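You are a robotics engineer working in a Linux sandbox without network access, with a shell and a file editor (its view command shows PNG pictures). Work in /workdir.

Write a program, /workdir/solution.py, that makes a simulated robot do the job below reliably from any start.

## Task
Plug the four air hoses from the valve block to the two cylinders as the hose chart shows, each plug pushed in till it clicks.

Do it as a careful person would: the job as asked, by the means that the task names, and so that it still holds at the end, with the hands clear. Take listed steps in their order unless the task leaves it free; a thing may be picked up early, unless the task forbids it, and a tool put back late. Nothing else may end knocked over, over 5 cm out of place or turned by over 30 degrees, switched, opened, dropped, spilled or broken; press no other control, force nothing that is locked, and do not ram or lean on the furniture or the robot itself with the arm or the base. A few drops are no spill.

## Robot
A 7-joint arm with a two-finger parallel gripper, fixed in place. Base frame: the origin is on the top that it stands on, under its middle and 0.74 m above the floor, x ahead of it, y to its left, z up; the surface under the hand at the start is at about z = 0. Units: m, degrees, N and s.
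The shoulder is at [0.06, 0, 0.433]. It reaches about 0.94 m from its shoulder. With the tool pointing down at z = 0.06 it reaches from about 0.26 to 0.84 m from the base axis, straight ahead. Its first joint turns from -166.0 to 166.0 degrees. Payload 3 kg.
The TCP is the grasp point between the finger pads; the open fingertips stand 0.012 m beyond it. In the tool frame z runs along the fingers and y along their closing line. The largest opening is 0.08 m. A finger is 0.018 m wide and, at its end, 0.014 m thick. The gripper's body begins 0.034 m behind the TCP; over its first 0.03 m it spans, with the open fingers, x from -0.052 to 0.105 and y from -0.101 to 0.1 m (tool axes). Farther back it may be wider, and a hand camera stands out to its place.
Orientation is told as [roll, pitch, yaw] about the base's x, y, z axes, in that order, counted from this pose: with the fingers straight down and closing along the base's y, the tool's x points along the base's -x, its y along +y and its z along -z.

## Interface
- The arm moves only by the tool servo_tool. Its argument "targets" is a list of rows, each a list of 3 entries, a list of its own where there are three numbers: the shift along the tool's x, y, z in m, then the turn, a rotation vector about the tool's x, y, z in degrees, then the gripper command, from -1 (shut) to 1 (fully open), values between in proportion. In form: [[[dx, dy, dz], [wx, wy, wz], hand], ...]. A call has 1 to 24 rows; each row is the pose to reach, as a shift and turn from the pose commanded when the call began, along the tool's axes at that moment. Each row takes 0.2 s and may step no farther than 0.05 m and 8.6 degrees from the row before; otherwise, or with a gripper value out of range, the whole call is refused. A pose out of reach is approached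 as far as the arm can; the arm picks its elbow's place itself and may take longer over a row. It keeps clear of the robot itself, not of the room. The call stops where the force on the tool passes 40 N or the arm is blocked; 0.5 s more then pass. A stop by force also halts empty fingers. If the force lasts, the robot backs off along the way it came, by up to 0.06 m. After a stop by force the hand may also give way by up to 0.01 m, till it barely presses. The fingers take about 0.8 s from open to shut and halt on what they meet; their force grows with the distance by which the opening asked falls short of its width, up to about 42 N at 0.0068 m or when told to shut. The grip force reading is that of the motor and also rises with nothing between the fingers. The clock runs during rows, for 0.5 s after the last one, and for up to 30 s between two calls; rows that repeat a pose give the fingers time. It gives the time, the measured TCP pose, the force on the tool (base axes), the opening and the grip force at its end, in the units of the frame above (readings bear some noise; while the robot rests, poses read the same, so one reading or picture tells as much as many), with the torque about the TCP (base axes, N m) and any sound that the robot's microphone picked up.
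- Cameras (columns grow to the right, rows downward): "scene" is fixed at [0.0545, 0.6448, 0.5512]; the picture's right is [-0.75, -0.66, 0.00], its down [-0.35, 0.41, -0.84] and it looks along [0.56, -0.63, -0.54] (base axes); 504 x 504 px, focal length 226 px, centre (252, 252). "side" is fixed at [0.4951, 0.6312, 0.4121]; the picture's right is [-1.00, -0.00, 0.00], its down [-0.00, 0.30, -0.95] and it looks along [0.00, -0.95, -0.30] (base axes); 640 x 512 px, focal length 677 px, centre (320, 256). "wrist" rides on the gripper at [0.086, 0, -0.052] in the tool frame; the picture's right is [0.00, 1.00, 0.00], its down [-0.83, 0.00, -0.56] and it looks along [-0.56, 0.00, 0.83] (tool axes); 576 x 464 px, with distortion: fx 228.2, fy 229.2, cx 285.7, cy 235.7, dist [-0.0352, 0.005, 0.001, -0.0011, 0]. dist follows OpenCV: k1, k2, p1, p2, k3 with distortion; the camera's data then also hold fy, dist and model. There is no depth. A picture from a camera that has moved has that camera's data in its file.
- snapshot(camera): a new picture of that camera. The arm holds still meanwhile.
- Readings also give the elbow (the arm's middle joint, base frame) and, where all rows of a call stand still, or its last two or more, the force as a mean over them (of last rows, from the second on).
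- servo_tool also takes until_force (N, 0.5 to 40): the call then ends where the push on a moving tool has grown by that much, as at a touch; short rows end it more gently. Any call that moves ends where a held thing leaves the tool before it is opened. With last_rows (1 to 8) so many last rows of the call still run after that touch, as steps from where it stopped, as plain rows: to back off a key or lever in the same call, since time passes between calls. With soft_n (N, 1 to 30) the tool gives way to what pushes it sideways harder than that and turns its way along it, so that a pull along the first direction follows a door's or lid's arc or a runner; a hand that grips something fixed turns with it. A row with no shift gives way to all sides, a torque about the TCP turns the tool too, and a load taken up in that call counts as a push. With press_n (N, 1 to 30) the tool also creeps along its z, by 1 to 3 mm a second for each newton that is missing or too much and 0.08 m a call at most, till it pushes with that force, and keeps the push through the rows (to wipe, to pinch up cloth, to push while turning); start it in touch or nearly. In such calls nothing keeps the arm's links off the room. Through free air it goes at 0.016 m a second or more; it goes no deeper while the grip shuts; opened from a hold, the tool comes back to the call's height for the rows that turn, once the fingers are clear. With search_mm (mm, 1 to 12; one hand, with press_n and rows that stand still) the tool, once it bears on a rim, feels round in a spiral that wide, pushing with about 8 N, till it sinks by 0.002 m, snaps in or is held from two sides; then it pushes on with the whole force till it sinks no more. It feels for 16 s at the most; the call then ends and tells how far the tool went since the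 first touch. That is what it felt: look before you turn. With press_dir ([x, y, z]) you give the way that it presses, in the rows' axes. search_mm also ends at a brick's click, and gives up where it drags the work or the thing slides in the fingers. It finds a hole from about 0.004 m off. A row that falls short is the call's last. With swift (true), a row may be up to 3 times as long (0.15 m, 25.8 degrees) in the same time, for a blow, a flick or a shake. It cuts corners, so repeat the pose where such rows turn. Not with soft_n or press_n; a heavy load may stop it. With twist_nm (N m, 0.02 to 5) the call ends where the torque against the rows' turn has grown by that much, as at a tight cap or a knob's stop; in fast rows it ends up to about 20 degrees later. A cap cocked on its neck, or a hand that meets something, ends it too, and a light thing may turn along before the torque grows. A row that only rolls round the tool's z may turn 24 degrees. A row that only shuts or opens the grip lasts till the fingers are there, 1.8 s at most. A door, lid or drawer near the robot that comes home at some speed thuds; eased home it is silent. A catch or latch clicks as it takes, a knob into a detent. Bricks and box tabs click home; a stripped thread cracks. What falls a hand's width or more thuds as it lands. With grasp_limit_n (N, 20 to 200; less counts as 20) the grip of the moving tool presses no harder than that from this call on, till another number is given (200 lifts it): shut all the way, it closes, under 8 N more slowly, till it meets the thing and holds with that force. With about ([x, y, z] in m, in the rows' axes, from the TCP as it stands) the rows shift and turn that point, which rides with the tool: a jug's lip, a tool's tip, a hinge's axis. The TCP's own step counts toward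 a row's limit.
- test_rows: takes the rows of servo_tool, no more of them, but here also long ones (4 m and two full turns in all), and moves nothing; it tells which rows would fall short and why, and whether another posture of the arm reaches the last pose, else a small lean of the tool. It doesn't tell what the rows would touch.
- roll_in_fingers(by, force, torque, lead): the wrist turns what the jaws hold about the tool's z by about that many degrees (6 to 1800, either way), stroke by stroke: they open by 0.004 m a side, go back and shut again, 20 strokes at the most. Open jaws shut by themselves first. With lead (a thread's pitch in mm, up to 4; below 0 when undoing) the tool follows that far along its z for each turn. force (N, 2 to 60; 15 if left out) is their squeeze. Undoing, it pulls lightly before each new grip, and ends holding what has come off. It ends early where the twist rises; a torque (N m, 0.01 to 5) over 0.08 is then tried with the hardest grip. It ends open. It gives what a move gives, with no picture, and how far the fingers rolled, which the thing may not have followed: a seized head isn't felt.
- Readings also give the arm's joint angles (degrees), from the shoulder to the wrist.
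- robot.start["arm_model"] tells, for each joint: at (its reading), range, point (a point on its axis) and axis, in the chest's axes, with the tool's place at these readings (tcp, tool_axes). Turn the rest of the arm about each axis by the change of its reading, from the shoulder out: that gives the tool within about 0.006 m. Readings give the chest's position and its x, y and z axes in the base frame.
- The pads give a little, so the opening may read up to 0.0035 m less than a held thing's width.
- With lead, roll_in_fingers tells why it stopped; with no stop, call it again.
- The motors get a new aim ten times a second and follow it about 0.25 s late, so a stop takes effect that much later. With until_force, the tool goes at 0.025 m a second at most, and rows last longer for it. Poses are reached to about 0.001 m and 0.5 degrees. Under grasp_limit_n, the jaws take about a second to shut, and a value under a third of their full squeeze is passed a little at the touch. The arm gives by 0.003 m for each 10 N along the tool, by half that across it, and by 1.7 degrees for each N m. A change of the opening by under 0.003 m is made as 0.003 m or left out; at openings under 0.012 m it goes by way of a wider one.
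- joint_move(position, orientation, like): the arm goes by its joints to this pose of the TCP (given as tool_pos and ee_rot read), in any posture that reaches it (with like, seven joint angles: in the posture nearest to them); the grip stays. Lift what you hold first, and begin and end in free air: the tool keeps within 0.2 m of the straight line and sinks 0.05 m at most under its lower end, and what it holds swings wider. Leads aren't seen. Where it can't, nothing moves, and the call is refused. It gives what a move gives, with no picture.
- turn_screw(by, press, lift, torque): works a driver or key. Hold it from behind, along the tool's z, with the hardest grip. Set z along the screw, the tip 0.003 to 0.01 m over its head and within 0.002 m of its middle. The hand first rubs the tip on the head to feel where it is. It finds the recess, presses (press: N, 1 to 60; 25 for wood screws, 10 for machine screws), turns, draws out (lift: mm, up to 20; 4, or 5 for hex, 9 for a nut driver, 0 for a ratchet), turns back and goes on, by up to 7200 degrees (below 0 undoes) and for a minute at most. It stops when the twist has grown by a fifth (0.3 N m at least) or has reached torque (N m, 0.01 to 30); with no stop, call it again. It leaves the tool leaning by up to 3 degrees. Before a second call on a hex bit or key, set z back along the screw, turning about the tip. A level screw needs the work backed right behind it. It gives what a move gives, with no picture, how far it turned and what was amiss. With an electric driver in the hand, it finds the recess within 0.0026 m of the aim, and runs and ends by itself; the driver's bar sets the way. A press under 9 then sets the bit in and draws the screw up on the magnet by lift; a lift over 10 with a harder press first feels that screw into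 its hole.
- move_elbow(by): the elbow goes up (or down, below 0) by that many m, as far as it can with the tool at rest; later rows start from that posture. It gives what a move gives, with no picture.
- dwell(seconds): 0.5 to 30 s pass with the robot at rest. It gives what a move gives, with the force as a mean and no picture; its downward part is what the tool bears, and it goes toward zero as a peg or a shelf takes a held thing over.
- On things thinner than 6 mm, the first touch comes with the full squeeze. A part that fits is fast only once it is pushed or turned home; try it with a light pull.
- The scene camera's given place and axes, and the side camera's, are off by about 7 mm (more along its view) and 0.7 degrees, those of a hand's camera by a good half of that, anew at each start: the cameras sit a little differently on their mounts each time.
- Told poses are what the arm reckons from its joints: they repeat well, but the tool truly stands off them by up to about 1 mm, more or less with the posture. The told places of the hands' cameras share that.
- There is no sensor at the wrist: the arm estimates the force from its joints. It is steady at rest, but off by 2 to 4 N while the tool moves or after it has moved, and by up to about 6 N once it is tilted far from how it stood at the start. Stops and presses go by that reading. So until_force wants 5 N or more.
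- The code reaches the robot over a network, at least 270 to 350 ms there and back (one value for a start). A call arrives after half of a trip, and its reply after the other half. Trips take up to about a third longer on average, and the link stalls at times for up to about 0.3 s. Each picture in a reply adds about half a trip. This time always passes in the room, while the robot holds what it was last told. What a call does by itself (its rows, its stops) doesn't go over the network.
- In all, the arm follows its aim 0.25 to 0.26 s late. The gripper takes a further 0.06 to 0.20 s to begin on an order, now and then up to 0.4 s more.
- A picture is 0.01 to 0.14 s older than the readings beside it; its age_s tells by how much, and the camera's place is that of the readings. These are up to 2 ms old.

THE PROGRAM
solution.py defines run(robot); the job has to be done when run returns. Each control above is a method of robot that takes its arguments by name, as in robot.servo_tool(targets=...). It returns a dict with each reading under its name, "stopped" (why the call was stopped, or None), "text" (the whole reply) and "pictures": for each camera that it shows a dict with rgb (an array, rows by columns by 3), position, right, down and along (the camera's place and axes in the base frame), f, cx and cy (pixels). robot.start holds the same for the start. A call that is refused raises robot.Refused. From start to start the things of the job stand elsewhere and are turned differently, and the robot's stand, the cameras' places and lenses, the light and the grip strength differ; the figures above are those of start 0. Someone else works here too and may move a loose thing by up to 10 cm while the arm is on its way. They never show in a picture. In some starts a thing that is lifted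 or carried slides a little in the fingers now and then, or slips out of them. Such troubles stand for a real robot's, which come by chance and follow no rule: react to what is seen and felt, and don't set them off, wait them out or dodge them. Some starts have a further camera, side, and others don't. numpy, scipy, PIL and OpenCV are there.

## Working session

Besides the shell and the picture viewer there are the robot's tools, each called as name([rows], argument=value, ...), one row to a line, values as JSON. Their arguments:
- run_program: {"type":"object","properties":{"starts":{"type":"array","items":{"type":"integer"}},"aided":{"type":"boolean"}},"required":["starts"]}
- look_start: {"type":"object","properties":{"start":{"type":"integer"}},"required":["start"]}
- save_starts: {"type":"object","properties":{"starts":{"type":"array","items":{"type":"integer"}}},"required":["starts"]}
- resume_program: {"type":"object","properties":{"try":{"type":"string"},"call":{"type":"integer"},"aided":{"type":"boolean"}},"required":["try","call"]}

Start 0 reads:
time: 0.0
tool_pos: [0.303, -0.451, 0.3432]
ee_rot: [0.0, 0.0, 0.0]
wrist_force: [0.0, 0.0, 0.0]
torque: [0.0, 0.0, 0.0]
width: 0.0801
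grip_force: 0.1
joint angles: [-61.6, 0.5, 0.0, 131.9, 0.0, 47.6, -61.7]
elbow: [0.1001, -0.0751, 0.748]
chest position: [-0.0002, 0.0, 0.4331]
chest axes: [[1.0, 0.0, 0.0], [0.0, 1.0, 0.0], [0.0, 0.0, 1.0]]
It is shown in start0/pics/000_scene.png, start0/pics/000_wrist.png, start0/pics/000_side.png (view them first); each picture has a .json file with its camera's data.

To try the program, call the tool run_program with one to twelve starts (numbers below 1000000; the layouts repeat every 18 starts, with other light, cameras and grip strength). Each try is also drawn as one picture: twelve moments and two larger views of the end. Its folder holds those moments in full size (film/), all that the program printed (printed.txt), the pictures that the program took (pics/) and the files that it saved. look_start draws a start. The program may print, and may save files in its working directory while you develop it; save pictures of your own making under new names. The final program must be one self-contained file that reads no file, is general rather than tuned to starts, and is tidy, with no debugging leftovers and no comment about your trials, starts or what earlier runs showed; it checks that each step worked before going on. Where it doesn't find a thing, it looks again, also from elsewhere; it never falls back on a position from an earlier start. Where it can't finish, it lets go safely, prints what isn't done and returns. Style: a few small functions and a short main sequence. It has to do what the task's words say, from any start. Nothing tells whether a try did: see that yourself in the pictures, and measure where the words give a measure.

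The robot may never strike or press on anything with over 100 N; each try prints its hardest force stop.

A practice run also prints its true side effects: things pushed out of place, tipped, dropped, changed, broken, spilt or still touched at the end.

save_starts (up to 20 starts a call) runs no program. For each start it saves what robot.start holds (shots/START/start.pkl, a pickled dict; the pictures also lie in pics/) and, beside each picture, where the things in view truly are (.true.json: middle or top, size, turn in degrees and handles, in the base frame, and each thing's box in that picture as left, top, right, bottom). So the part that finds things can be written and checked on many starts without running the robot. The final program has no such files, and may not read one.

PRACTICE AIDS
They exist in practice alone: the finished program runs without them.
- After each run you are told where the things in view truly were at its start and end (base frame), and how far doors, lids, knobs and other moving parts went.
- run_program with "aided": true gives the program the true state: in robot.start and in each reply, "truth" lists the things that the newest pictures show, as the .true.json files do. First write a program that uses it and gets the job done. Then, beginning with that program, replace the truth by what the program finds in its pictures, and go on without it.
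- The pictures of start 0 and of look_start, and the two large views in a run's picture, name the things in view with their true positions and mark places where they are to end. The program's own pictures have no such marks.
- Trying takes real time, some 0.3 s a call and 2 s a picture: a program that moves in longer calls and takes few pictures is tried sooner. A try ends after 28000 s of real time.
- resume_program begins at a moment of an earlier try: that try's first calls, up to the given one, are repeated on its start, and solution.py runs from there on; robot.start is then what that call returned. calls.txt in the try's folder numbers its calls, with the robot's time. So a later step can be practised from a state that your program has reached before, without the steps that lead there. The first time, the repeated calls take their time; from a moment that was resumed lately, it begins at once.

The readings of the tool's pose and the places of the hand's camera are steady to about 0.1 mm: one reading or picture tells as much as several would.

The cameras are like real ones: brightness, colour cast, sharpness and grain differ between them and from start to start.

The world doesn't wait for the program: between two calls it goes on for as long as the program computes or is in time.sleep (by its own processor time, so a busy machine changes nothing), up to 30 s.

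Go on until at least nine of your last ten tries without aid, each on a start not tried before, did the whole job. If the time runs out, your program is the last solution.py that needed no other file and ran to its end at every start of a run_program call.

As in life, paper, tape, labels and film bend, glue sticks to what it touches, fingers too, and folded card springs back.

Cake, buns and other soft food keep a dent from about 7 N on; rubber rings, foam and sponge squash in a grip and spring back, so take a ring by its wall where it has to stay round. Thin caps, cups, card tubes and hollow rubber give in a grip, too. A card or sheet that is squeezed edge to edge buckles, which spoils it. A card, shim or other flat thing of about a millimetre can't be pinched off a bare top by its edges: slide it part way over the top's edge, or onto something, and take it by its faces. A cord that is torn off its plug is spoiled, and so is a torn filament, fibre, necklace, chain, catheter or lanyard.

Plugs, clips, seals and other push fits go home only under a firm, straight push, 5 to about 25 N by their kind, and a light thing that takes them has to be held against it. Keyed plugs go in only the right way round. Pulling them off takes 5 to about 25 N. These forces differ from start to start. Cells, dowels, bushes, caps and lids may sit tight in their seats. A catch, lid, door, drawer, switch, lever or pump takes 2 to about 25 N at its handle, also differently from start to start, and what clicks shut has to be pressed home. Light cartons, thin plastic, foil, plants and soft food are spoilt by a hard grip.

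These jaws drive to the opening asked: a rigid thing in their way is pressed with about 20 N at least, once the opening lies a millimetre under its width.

```bash
cd /workdir; ls -laR . | head -50; cat start0/pics/*.json; nproc; free -g; python3 -c "import cv2, scipy, numpy; print(cv2.__version__, scipy.__version__, numpy.__version__)"
```

```text
.:
total 16
drwxr-xr-x  4 agent agent 4096 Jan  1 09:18 .
drwxr-xr-x 22 root  root  4096 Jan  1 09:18 ..
drwxr-xr-x  2 agent agent 4096 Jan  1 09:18 pics
drwxr-xr-x  3 agent agent 4096 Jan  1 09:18 start0

./pics:
total 8
drwxr-xr-x 2 agent agent 4096 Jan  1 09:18 .
drwxr-xr-x 4 agent agent 4096 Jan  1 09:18 ..

./start0:
total 12
drwxr-xr-x 3 agent agent 4096 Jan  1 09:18 .
drwxr-xr-x 4 agent agent 4096 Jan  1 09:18 ..
drwxr-xr-x 2 agent agent 4096 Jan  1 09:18 pics

./start0/pics:
total 1352
drwxr-xr-x 2 agent agent   4096 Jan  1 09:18 .
drwxr-xr-x 3 agent agent   4096 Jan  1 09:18 ..
-rw-r--r-- 1 agent agent    196 Jan  1  1970 000_scene.json
-rw-r--r-- 1 agent agent 372688 Jan  1  1970 000_scene.png
-rw-r--r-- 1 agent agent    196 Jan  1  1970 000_side.json
-rw-r--r-- 1 agent agent 530873 Jan  1  1970 000_side.png
-rw-r--r-- 1 agent agent    273 Jan  1  1970 000_wrist.json
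-rw-r--r-- 1 agent agent 457530 Jan  1  1970 000_wrist.png
{"position": [0.0545, 0.6448, 0.5512], "right": [-0.752, -0.6591, 0.0], "down": [-0.3549, 0.405, -0.8426], "along": [0.5554, -0.6337, -0.5385], "f": 226.5, "cx": 252.0, "cy": 252.0, "age_s": 0.07}{"position": [0.4951, 0.6312, 0.4121], "right": [-1.0, -0.0037, 0.0], "down": [-0.0011, 0.3007, -0.9537], "along": [0.0036, -0.9537, -0.3007], "f": 677.2, "cx": 320.0, "cy": 256.0, "age_s": 0.103}{"position": [0.2163, -0.4512, 0.3949], "right": [-0.0006, 1.0, -0.0002], "down": [0.8267, 0.0006, 0.5626], "along": [0.5626, 0.0002, -0.8267], "f": 228.2, "cx": 285.7, "cy": 235.7, "fy": 229.2, "dist": [-0.0352, 0.005, 0.001, -0.0011, 0], "model": "radial", "age_s": 0.02}2
               total        used        free      shared  buff/cache   available
Mem:               3           0           3           0           0           3
Swap:              0           0           0
4.12.0 1.16.1 2.3.5
```

View /workdir/start0/pics/000_scene.png

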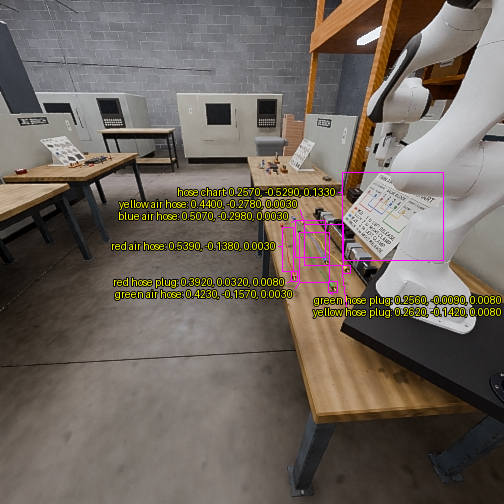

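View /workdir/start0/pics/000_wrist.png

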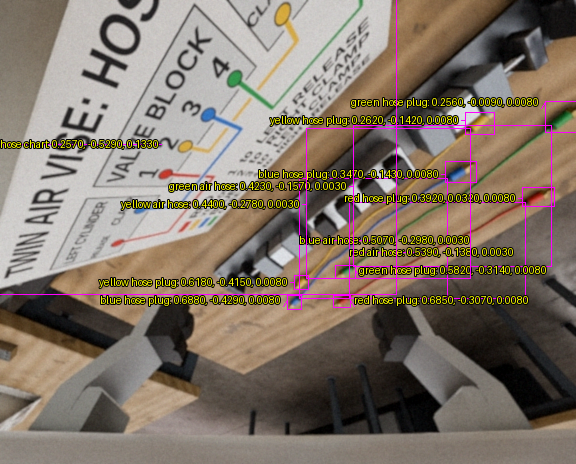

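View /workdir/start0/pics/000_side.png

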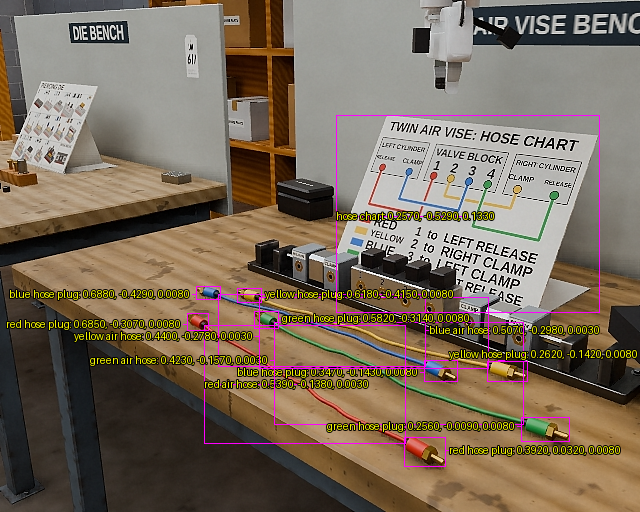

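save_starts(starts=[0,1,2,3,4,5,6,7,8,9,10,11,12,13,14,15,16,17])

```text
shots/0: start.pkl, pics/000_scene.true.json, pics/000_wrist.true.json, pics/000_side.true.json
shots/1: start.pkl, pics/000_scene.true.json, pics/000_wrist.true.json, pics/000_side.true.json
shots/2: start.pkl, pics/000_scene.true.json, pics/000_wrist.true.json, pics/000_side.true.json
shots/3: start.pkl, pics/000_scene.true.json, pics/000_wrist.true.json, pics/000_side.true.json
shots/4: start.pkl, pics/000_scene.true.json, pics/000_wrist.true.json, pics/000_side.true.json
shots/5: start.pkl, pics/000_scene.true.json, pics/000_wrist.true.json, pics/000_side.true.json
shots/6: start.pkl, pics/000_scene.true.json, pics/000_wrist.true.json, pics/000_side.true.json
shots/7: start.pkl, pics/000_scene.true.json, pics/000_wrist.true.json, pics/000_side.true.json
shots/8: start.pkl, pics/000_scene.true.json, pics/000_wrist.true.json, pics/000_side.true.json
shots/9: start.pkl, pics/000_scene.true.json, pics/000_wrist.true.json, pics/000_side.true.json
shots/10: start.pkl, pics/000_scene.true.json, pics/000_wrist.true.json, pics/000_side.true.json
shots/11: start.pkl, pics/000_scene.true.json, pics/000_wrist.true.json, pics/000_side.true.json
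shots/12: start.pkl, pics/000_scene.true.json, pics/000_wrist.true.json, pics/000_side.true.json
shots/13: start.pkl, pics/000_scene.true.json, pics/000_wrist.true.json, pics/000_side.true.json
shots/14: start.pkl, pics/000_scene.true.json, pics/000_wrist.true.json, pics/000_side.true.json
shots/15: start.pkl, pics/000_scene.true.json, pics/000_wrist.true.json, pics/000_side.true.json
shots/16: start.pkl, pics/000_scene.true.json, pics/000_wrist.true.json, pics/000_side.true.json
shots/17: start.pkl, pics/000_scene.true.json, pics/000_wrist.true.json, pics/000_side.true.json
```

```bash
cd /workdir; ls -R shots/0 shots/1; cat shots/0/pics/000_side.true.json; echo; python3 -c "
import pickle
d=pickle.load(open('shots/0/start.pkl','rb'))
for k,v in d.items():
    if k=='pictures':
        for c,p in v.items(): print(c,{a:(b if a!='rgb' else b.shape) for a,b in p.items()})
    else: print(k,v)
"
```

```text
shots/0:
pics
start.pkl

shots/0/pics:
000_scene.json
000_scene.png
000_scene.true.json
000_side.json
000_side.png
000_side.true.json
000_wrist.json
000_wrist.png
000_wrist.true.json

shots/1:
pics
start.pkl

shots/1/pics:
000_scene.json
000_scene.png
000_scene.true.json
000_side.json
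000_side.png
000_side.true.json
000_wrist.json
000_wrist.png
000_wrist.true.json
{"time_s": 0.0, "things": [{"name": "blue air hose", "centre": [0.507, -0.298, 0.003], "corners": [[0.361, -0.16, 0.008], [0.669, -0.416, 0.008], [0.669, -0.416, 0.008], [0.361, -0.16, 0.008]], "top_z": 0.008, "box": [218, 294, 425, 366]}, {"name": "blue hose plug", "centre": [0.688, -0.429, 0.008], "size": [0.016, 0.018, 0.05], "yaw": -37.0, "tilt": 90, "foot_top_z": [0.0, 0.016], "box": [196, 286, 220, 299]}, {"name": "blue hose plug", "centre": [0.347, -0.143, 0.008], "size": [0.016, 0.018, 0.05], "yaw": -61.0, "tilt": 90, "foot_top_z": [0.0, 0.016], "box": [424, 360, 457, 381]}, {"name": "red air hose", "centre": [0.539, -0.138, 0.003], "corners": [[0.67, -0.29, 0.008], [0.67, -0.29, 0.008], [0.407, 0.014, 0.008], [0.407, 0.014, 0.008]], "top_z": 0.008, "box": [204, 325, 405, 443]}, {"name": "red hose plug", "centre": [0.685, -0.307, 0.008], "size": [0.016, 0.018, 0.05], "yaw": -53.0, "tilt": 90, "foot_top_z": [0.0, 0.016], "box": [187, 313, 208, 330]}, {"name": "red hose plug", "centre": [0.392, 0.032, 0.008], "size": [0.016, 0.018, 0.05], "yaw": -58.0, "tilt": 90, "foot_top_z": [0.0, 0.016], "box": [404, 437, 445, 466]}, {"name": "green air hose", "centre": [0.423, -0.157, 0.003], "corners": [[0.274, -0.023, 0.008], [0.567, -0.297, 0.008], [0.567, -0.297, 0.008], [0.274, -0.023, 0.008]], "top_z": 0.008, "box": [274, 322, 523, 424]}, {"name": "green hose plug", "centre": [0.582, -0.314, 0.008], "size": [0.016, 0.018, 0.05], "yaw": -64.0, "tilt": 90, "foot_top_z": [0.0, 0.016], "box": [254, 311, 278, 328]}, {"name": "green hose plug", "centre": [0.256, -0.009, 0.008], "size": [0.016, 0.018, 0.05], "yaw": -36.0, "tilt": 90, "foot_top_z": [0.0, 0.016], "box": [521, 417, 569, 441]}, {"name":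 "yellow air hose", "centre": [0.44, -0.278, 0.003], "corners": [[0.281, -0.156, 0.008], [0.6, -0.401, 0.008], [0.6, -0.401, 0.008], [0.281, -0.156, 0.008]], "top_z": 0.008, "box": [259, 297, 488, 368]}, {"name": "yellow hose plug", "centre": [0.618, -0.415, 0.008], "size": [0.016, 0.018, 0.05], "yaw": -51.0, "tilt": 90, "foot_top_z": [0.0, 0.016], "box": [237, 288, 261, 302]}, {"name": "yellow hose plug", "centre": [0.262, -0.142, 0.008], "size": [0.016, 0.018, 0.05], "yaw": -45.0, "tilt": 90, "foot_top_z": [0.0, 0.016], "box": [487, 361, 527, 381]}, {"name": "hose chart", "centre": [0.257, -0.529, 0.133], "size": [0.42, 0.193, 0.265], "yaw": 135.0, "tilt": 0, "foot_top_z": [0.0, 0.265], "box": [336, 115, 599, 312]}]}
stopped None
text time: 0.0
tool_pos: [0.303, -0.451, 0.3432]
ee_rot: [0.0, 0.0, 0.0]
wrist_force: [0.0, 0.0, 0.0]
torque: [0.0, 0.0, 0.0]
width: 0.0801
grip_force: 0.1
joint angles: [-61.6, 0.5, 0.0, 131.9, 0.0, 47.6, -61.7]
elbow: [0.1001, -0.0751, 0.748]
chest position: [-0.0002, 0.0, 0.4331]
chest axes: [[1.0, 0.0, 0.0], [0.0, 1.0, 0.0], [0.0, 0.0, 1.0]]
time 0.0
tool_pos [0.303, -0.451, 0.3432]
ee_rot [0.0, 0.0, 0.0]
wrist_force [0.0, 0.0, 0.0]
torque [0.0, 0.0, 0.0]
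width 0.0801
grip_force 0.1
joint angles [-61.6, 0.5, 0.0, 131.9, 0.0, 47.6, -61.7]
elbow [0.1001, -0.0751, 0.748]
chest position [-0.0002, 0.0, 0.4331]
chest axes [[1.0, 0.0, 0.0], [0.0, 1.0, 0.0], [0.0, 0.0, 1.0]]
scene {'position': array([0.0545, 0.6448, 0.5512]), 'right': array([-0.752 , -0.6591,  0.    ]), 'down': array([-0.3549,  0.405 , -0.8426]), 'along': array([ 0.5554, -0.6337, -0.5385]), 'f': 226.5, 'cx': 252.0, 'cy': 252.0, 'age_s': 0.07, 'rgb': (504, 504, 3)}
wrist {'position': array([ 0.2163, -0.4512,  0.3949]), 'right': array([-6.e-04,  1.e+00, -2.e-04]), 'down': array([8.267e-01, 6.000e-04, 5.626e-01]), 'along': array([ 5.626e-01,  2.000e-04, -8.267e-01]), 'f': 228.2, 'cx': 285.7, 'cy': 235.7, 'fy': 229.2, 'dist': array([-0.0352,  0.005 ,  0.001 , -0.0011,  0.    ]), 'model': 'radial', 'age_s': 0.02, 'rgb': (464, 576, 3)}
side {'position': array([0.4951, 0.6312, 0.4121]), 'right': array([-1.    , -0.0037,  0.    ]), 'down': array([-0.0011,  0.3007, -0.9537]), 'along': array([ 0.0036, -0.9537, -0.3007]), 'f': 677.2, 'cx': 320.0, 'cy': 256.0, 'age_s': 0.103, 'rgb': (512, 640, 3)}
arm_model {'at': [-61.64, 0.5, -0.05, 131.87, -0.01, 47.64, -61.71], 'range': [[-164.0, 164.0], [-99.0, 99.0], [-164.0, 164.0], [6.0, 174.0], [-164.0, 164.0], [-33.0, 179.0], [-209.0, 119.0]], 'point': [[0.06, 0.0, 0.0], [0.06, 0.0, 0.0], [0.0613, -0.0024, 0.316], [0.1004, -0.075, 0.3153], [0.2613, -0.3738, 0.1175], [0.2613, -0.3738, 0.1175], [0.3031, -0.4512, 0.0105]], 'axis': [[0.0, 0.0, 1.0], [0.88, 0.475, 0.0], [0.0041, -0.0076, 1.0], [0.8804, 0.4742, 0.0], [0.3504, -0.6505, -0.6739], [0.8804, 0.4743, -0.0001], [-0.0002, 0.0001, -1.0]], 'slides': [False, False, False, False, False, False, False], 'tcp': [0.303, -0.4512, -0.0895], 'tool_axes': [[-1.0, -0.0004, 0.0002], [-0.0004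, 1.0, 0.0001], [-0.0002, 0.0001, -1.0]]}
```

```bash
cd /workdir; mkdir -p v; python3 -c "
import pickle, numpy as np, cv2
for cam in ['side','scene','wrist']:
  ims=[]
  for i in range(18):
    d=pickle.load(open(f'shots/{i}/start.pkl','rb'))
    if cam=='side': print(i,d['tool_pos'],d['ee_rot'],d['joint angles'],list(d['pictures']), d['chest position'])
    p=d['pictures'].get(cam)
    if p is None: im=np.zeros((512,640,3),np.uint8)
    else: im=p['rgb'][:,:,::-1].copy()
    cv2.putText(im,str(i),(5,25),0,0.9,(0,255,255),2)
    ims.append(im)
  for k in range(3):
    a=ims[6*k:6*k+6]
    cv2.imwrite(f'v/{cam}{k}.png',np.vstack([np.hstack(a[:3]),np.hstack(a[3:])]))
"
```

```text
0 [0.303, -0.451, 0.3432] [0.0, 0.0, 0.0] [-61.6, 0.5, 0.0, 131.9, 0.0, 47.6, -61.7] ['scene', 'wrist', 'side'] [-0.0002, 0.0, 0.4331]
1 [0.5143, -0.0317, 0.3123] [0.0, -0.1, 0.0] [21.8, -5.8, -26.0, 144.3, -3.9, 40.9, -1.1] ['scene', 'wrist', 'side'] [-0.0001, -0.0001, 0.433]
2 [0.4278, -0.2295, 0.296] [0.0, -0.1, 0.0] [-30.4, -6.6, -1.6, 149.0, -0.3, 37.6, -31.7] ['scene', 'wrist', 'side'] [0.0001, -0.0001, 0.433]
3 [0.4521, -0.1769, 0.3699] [0.0, -0.3, 0.1] [5.1, -18.0, -29.2, 145.4, -11.1, 50.6, -16.0] ['scene', 'wrist', 'side'] [0.0, -0.0001, 0.4329]
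4 [0.5164, -0.0408, 0.3893] [0.0, 0.0, 0.0] [-2.2, -12.3, -2.8, 139.0, -0.8, 53.4, -4.5] ['scene', 'wrist', 'side'] [-0.0, -0.0001, 0.4328]
5 [0.5565, 0.022, 0.3333] [0.0, 0.0, 0.0] [12.3, -1.0, -9.7, 135.4, -0.2, 45.5, 2.7] ['scene', 'wrist', 'side'] [-0.0001, -0.0001, 0.433]
6 [0.4579, 0.102, 0.3734] [0.0, 0.0, 0.0] [13.5, -19.4, 0.9, 148.5, 0.4, 50.9, 14.1] ['scene', 'wrist', 'side'] [0.0, 0.0, 0.4329]
7 [0.4391, -0.2066, 0.3496] [0.0, 0.0, 0.0] [13.2, -17.7, -41.9, 146.1, -15.8, 48.3, -16.7] ['scene', 'wrist', 'side'] [0.0001, -0.0001, 0.4332]
8 [0.4444, -0.0869, 0.3708] [0.0, 0.0, 0.0] [-12.6, -22.3, -0.1, 151.5, -0.1, 50.8, -12.7] ['scene', 'wrist', 'side'] [0.0, 0.0, 0.4331]
9 [0.4454, -0.2158, 0.3055] [0.0, -0.1, 0.0] [-29.2, -6.6, 0.0, 147.1, 0.0, 39.4, -29.2] ['scene', 'wrist', 'side'] [0.0002, 0.0001, 0.4328]
10 [0.4236, 0.1146, 0.35] [0.0, -0.1, 0.0] [15.5, -22.6, 2.1, 155.3, 1.1, 47.3, 16.7] ['scene', 'wrist', 'side'] [-0.0002, 0.0, 0.4331]
11 [0.4677, 0.0214, 0.3148] [0.0, 0.0, -0.1] [0.7, -13.3, 2.4, 152.6, 0.8, 40.7, 2.5] ['scene', 'wrist', 'side'] [-0.0001, -0.0, 0.4329]
12 [0.3644, -0.3346, 0.3031] [0.0, 0.0, 0.0] [-47.5, -4.6, -0.1, 145.2, 0.0, 39.4, -47.7] ['scene', 'wrist', 'side'] [-0.0001, -0.0001, 0.433]
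13 [0.4831, -0.047, 0.2934] [0.0, 0.0, 0.1] [13.4, -8.0, -20.2, 150.4, -4.5, 37.1, -3.2] ['scene', 'wrist', 'side'] [0.0, -0.0001, 0.4329]
14 [0.3997, -0.3498, 0.3165] [0.0, 0.0, 0.0] [-45.8, -0.7, -0.1, 138.0, 0.0, 42.7, -45.8] ['scene', 'wrist', 'side'] [0.0, 0.0002, 0.4332]
15 [0.4433, -0.1965, 0.3877] [0.0, 0.1, 0.1] [3.8, -19.7, -30.2, 143.7, -12.1, 54.2, -17.8] ['scene', 'wrist', 'side'] [0.0, -0.0001, 0.4329]
16 [0.359, 0.3262, 0.309] [0.0, 0.0, 0.0] [44.4, -6.9, 3.1, 146.8, 0.6, 40.1, 47.1] ['scene', 'wrist', 'side'] [0.0, -0.0, 0.4332]
17 [0.5225, 0.1214, 0.3447] [0.0, 0.0, 0.0] [12.5, -5.1, 2.2, 138.4, 0.3, 46.7, 14.5] ['scene', 'wrist', 'side'] [-0.0, 0.0, 0.4331]
```

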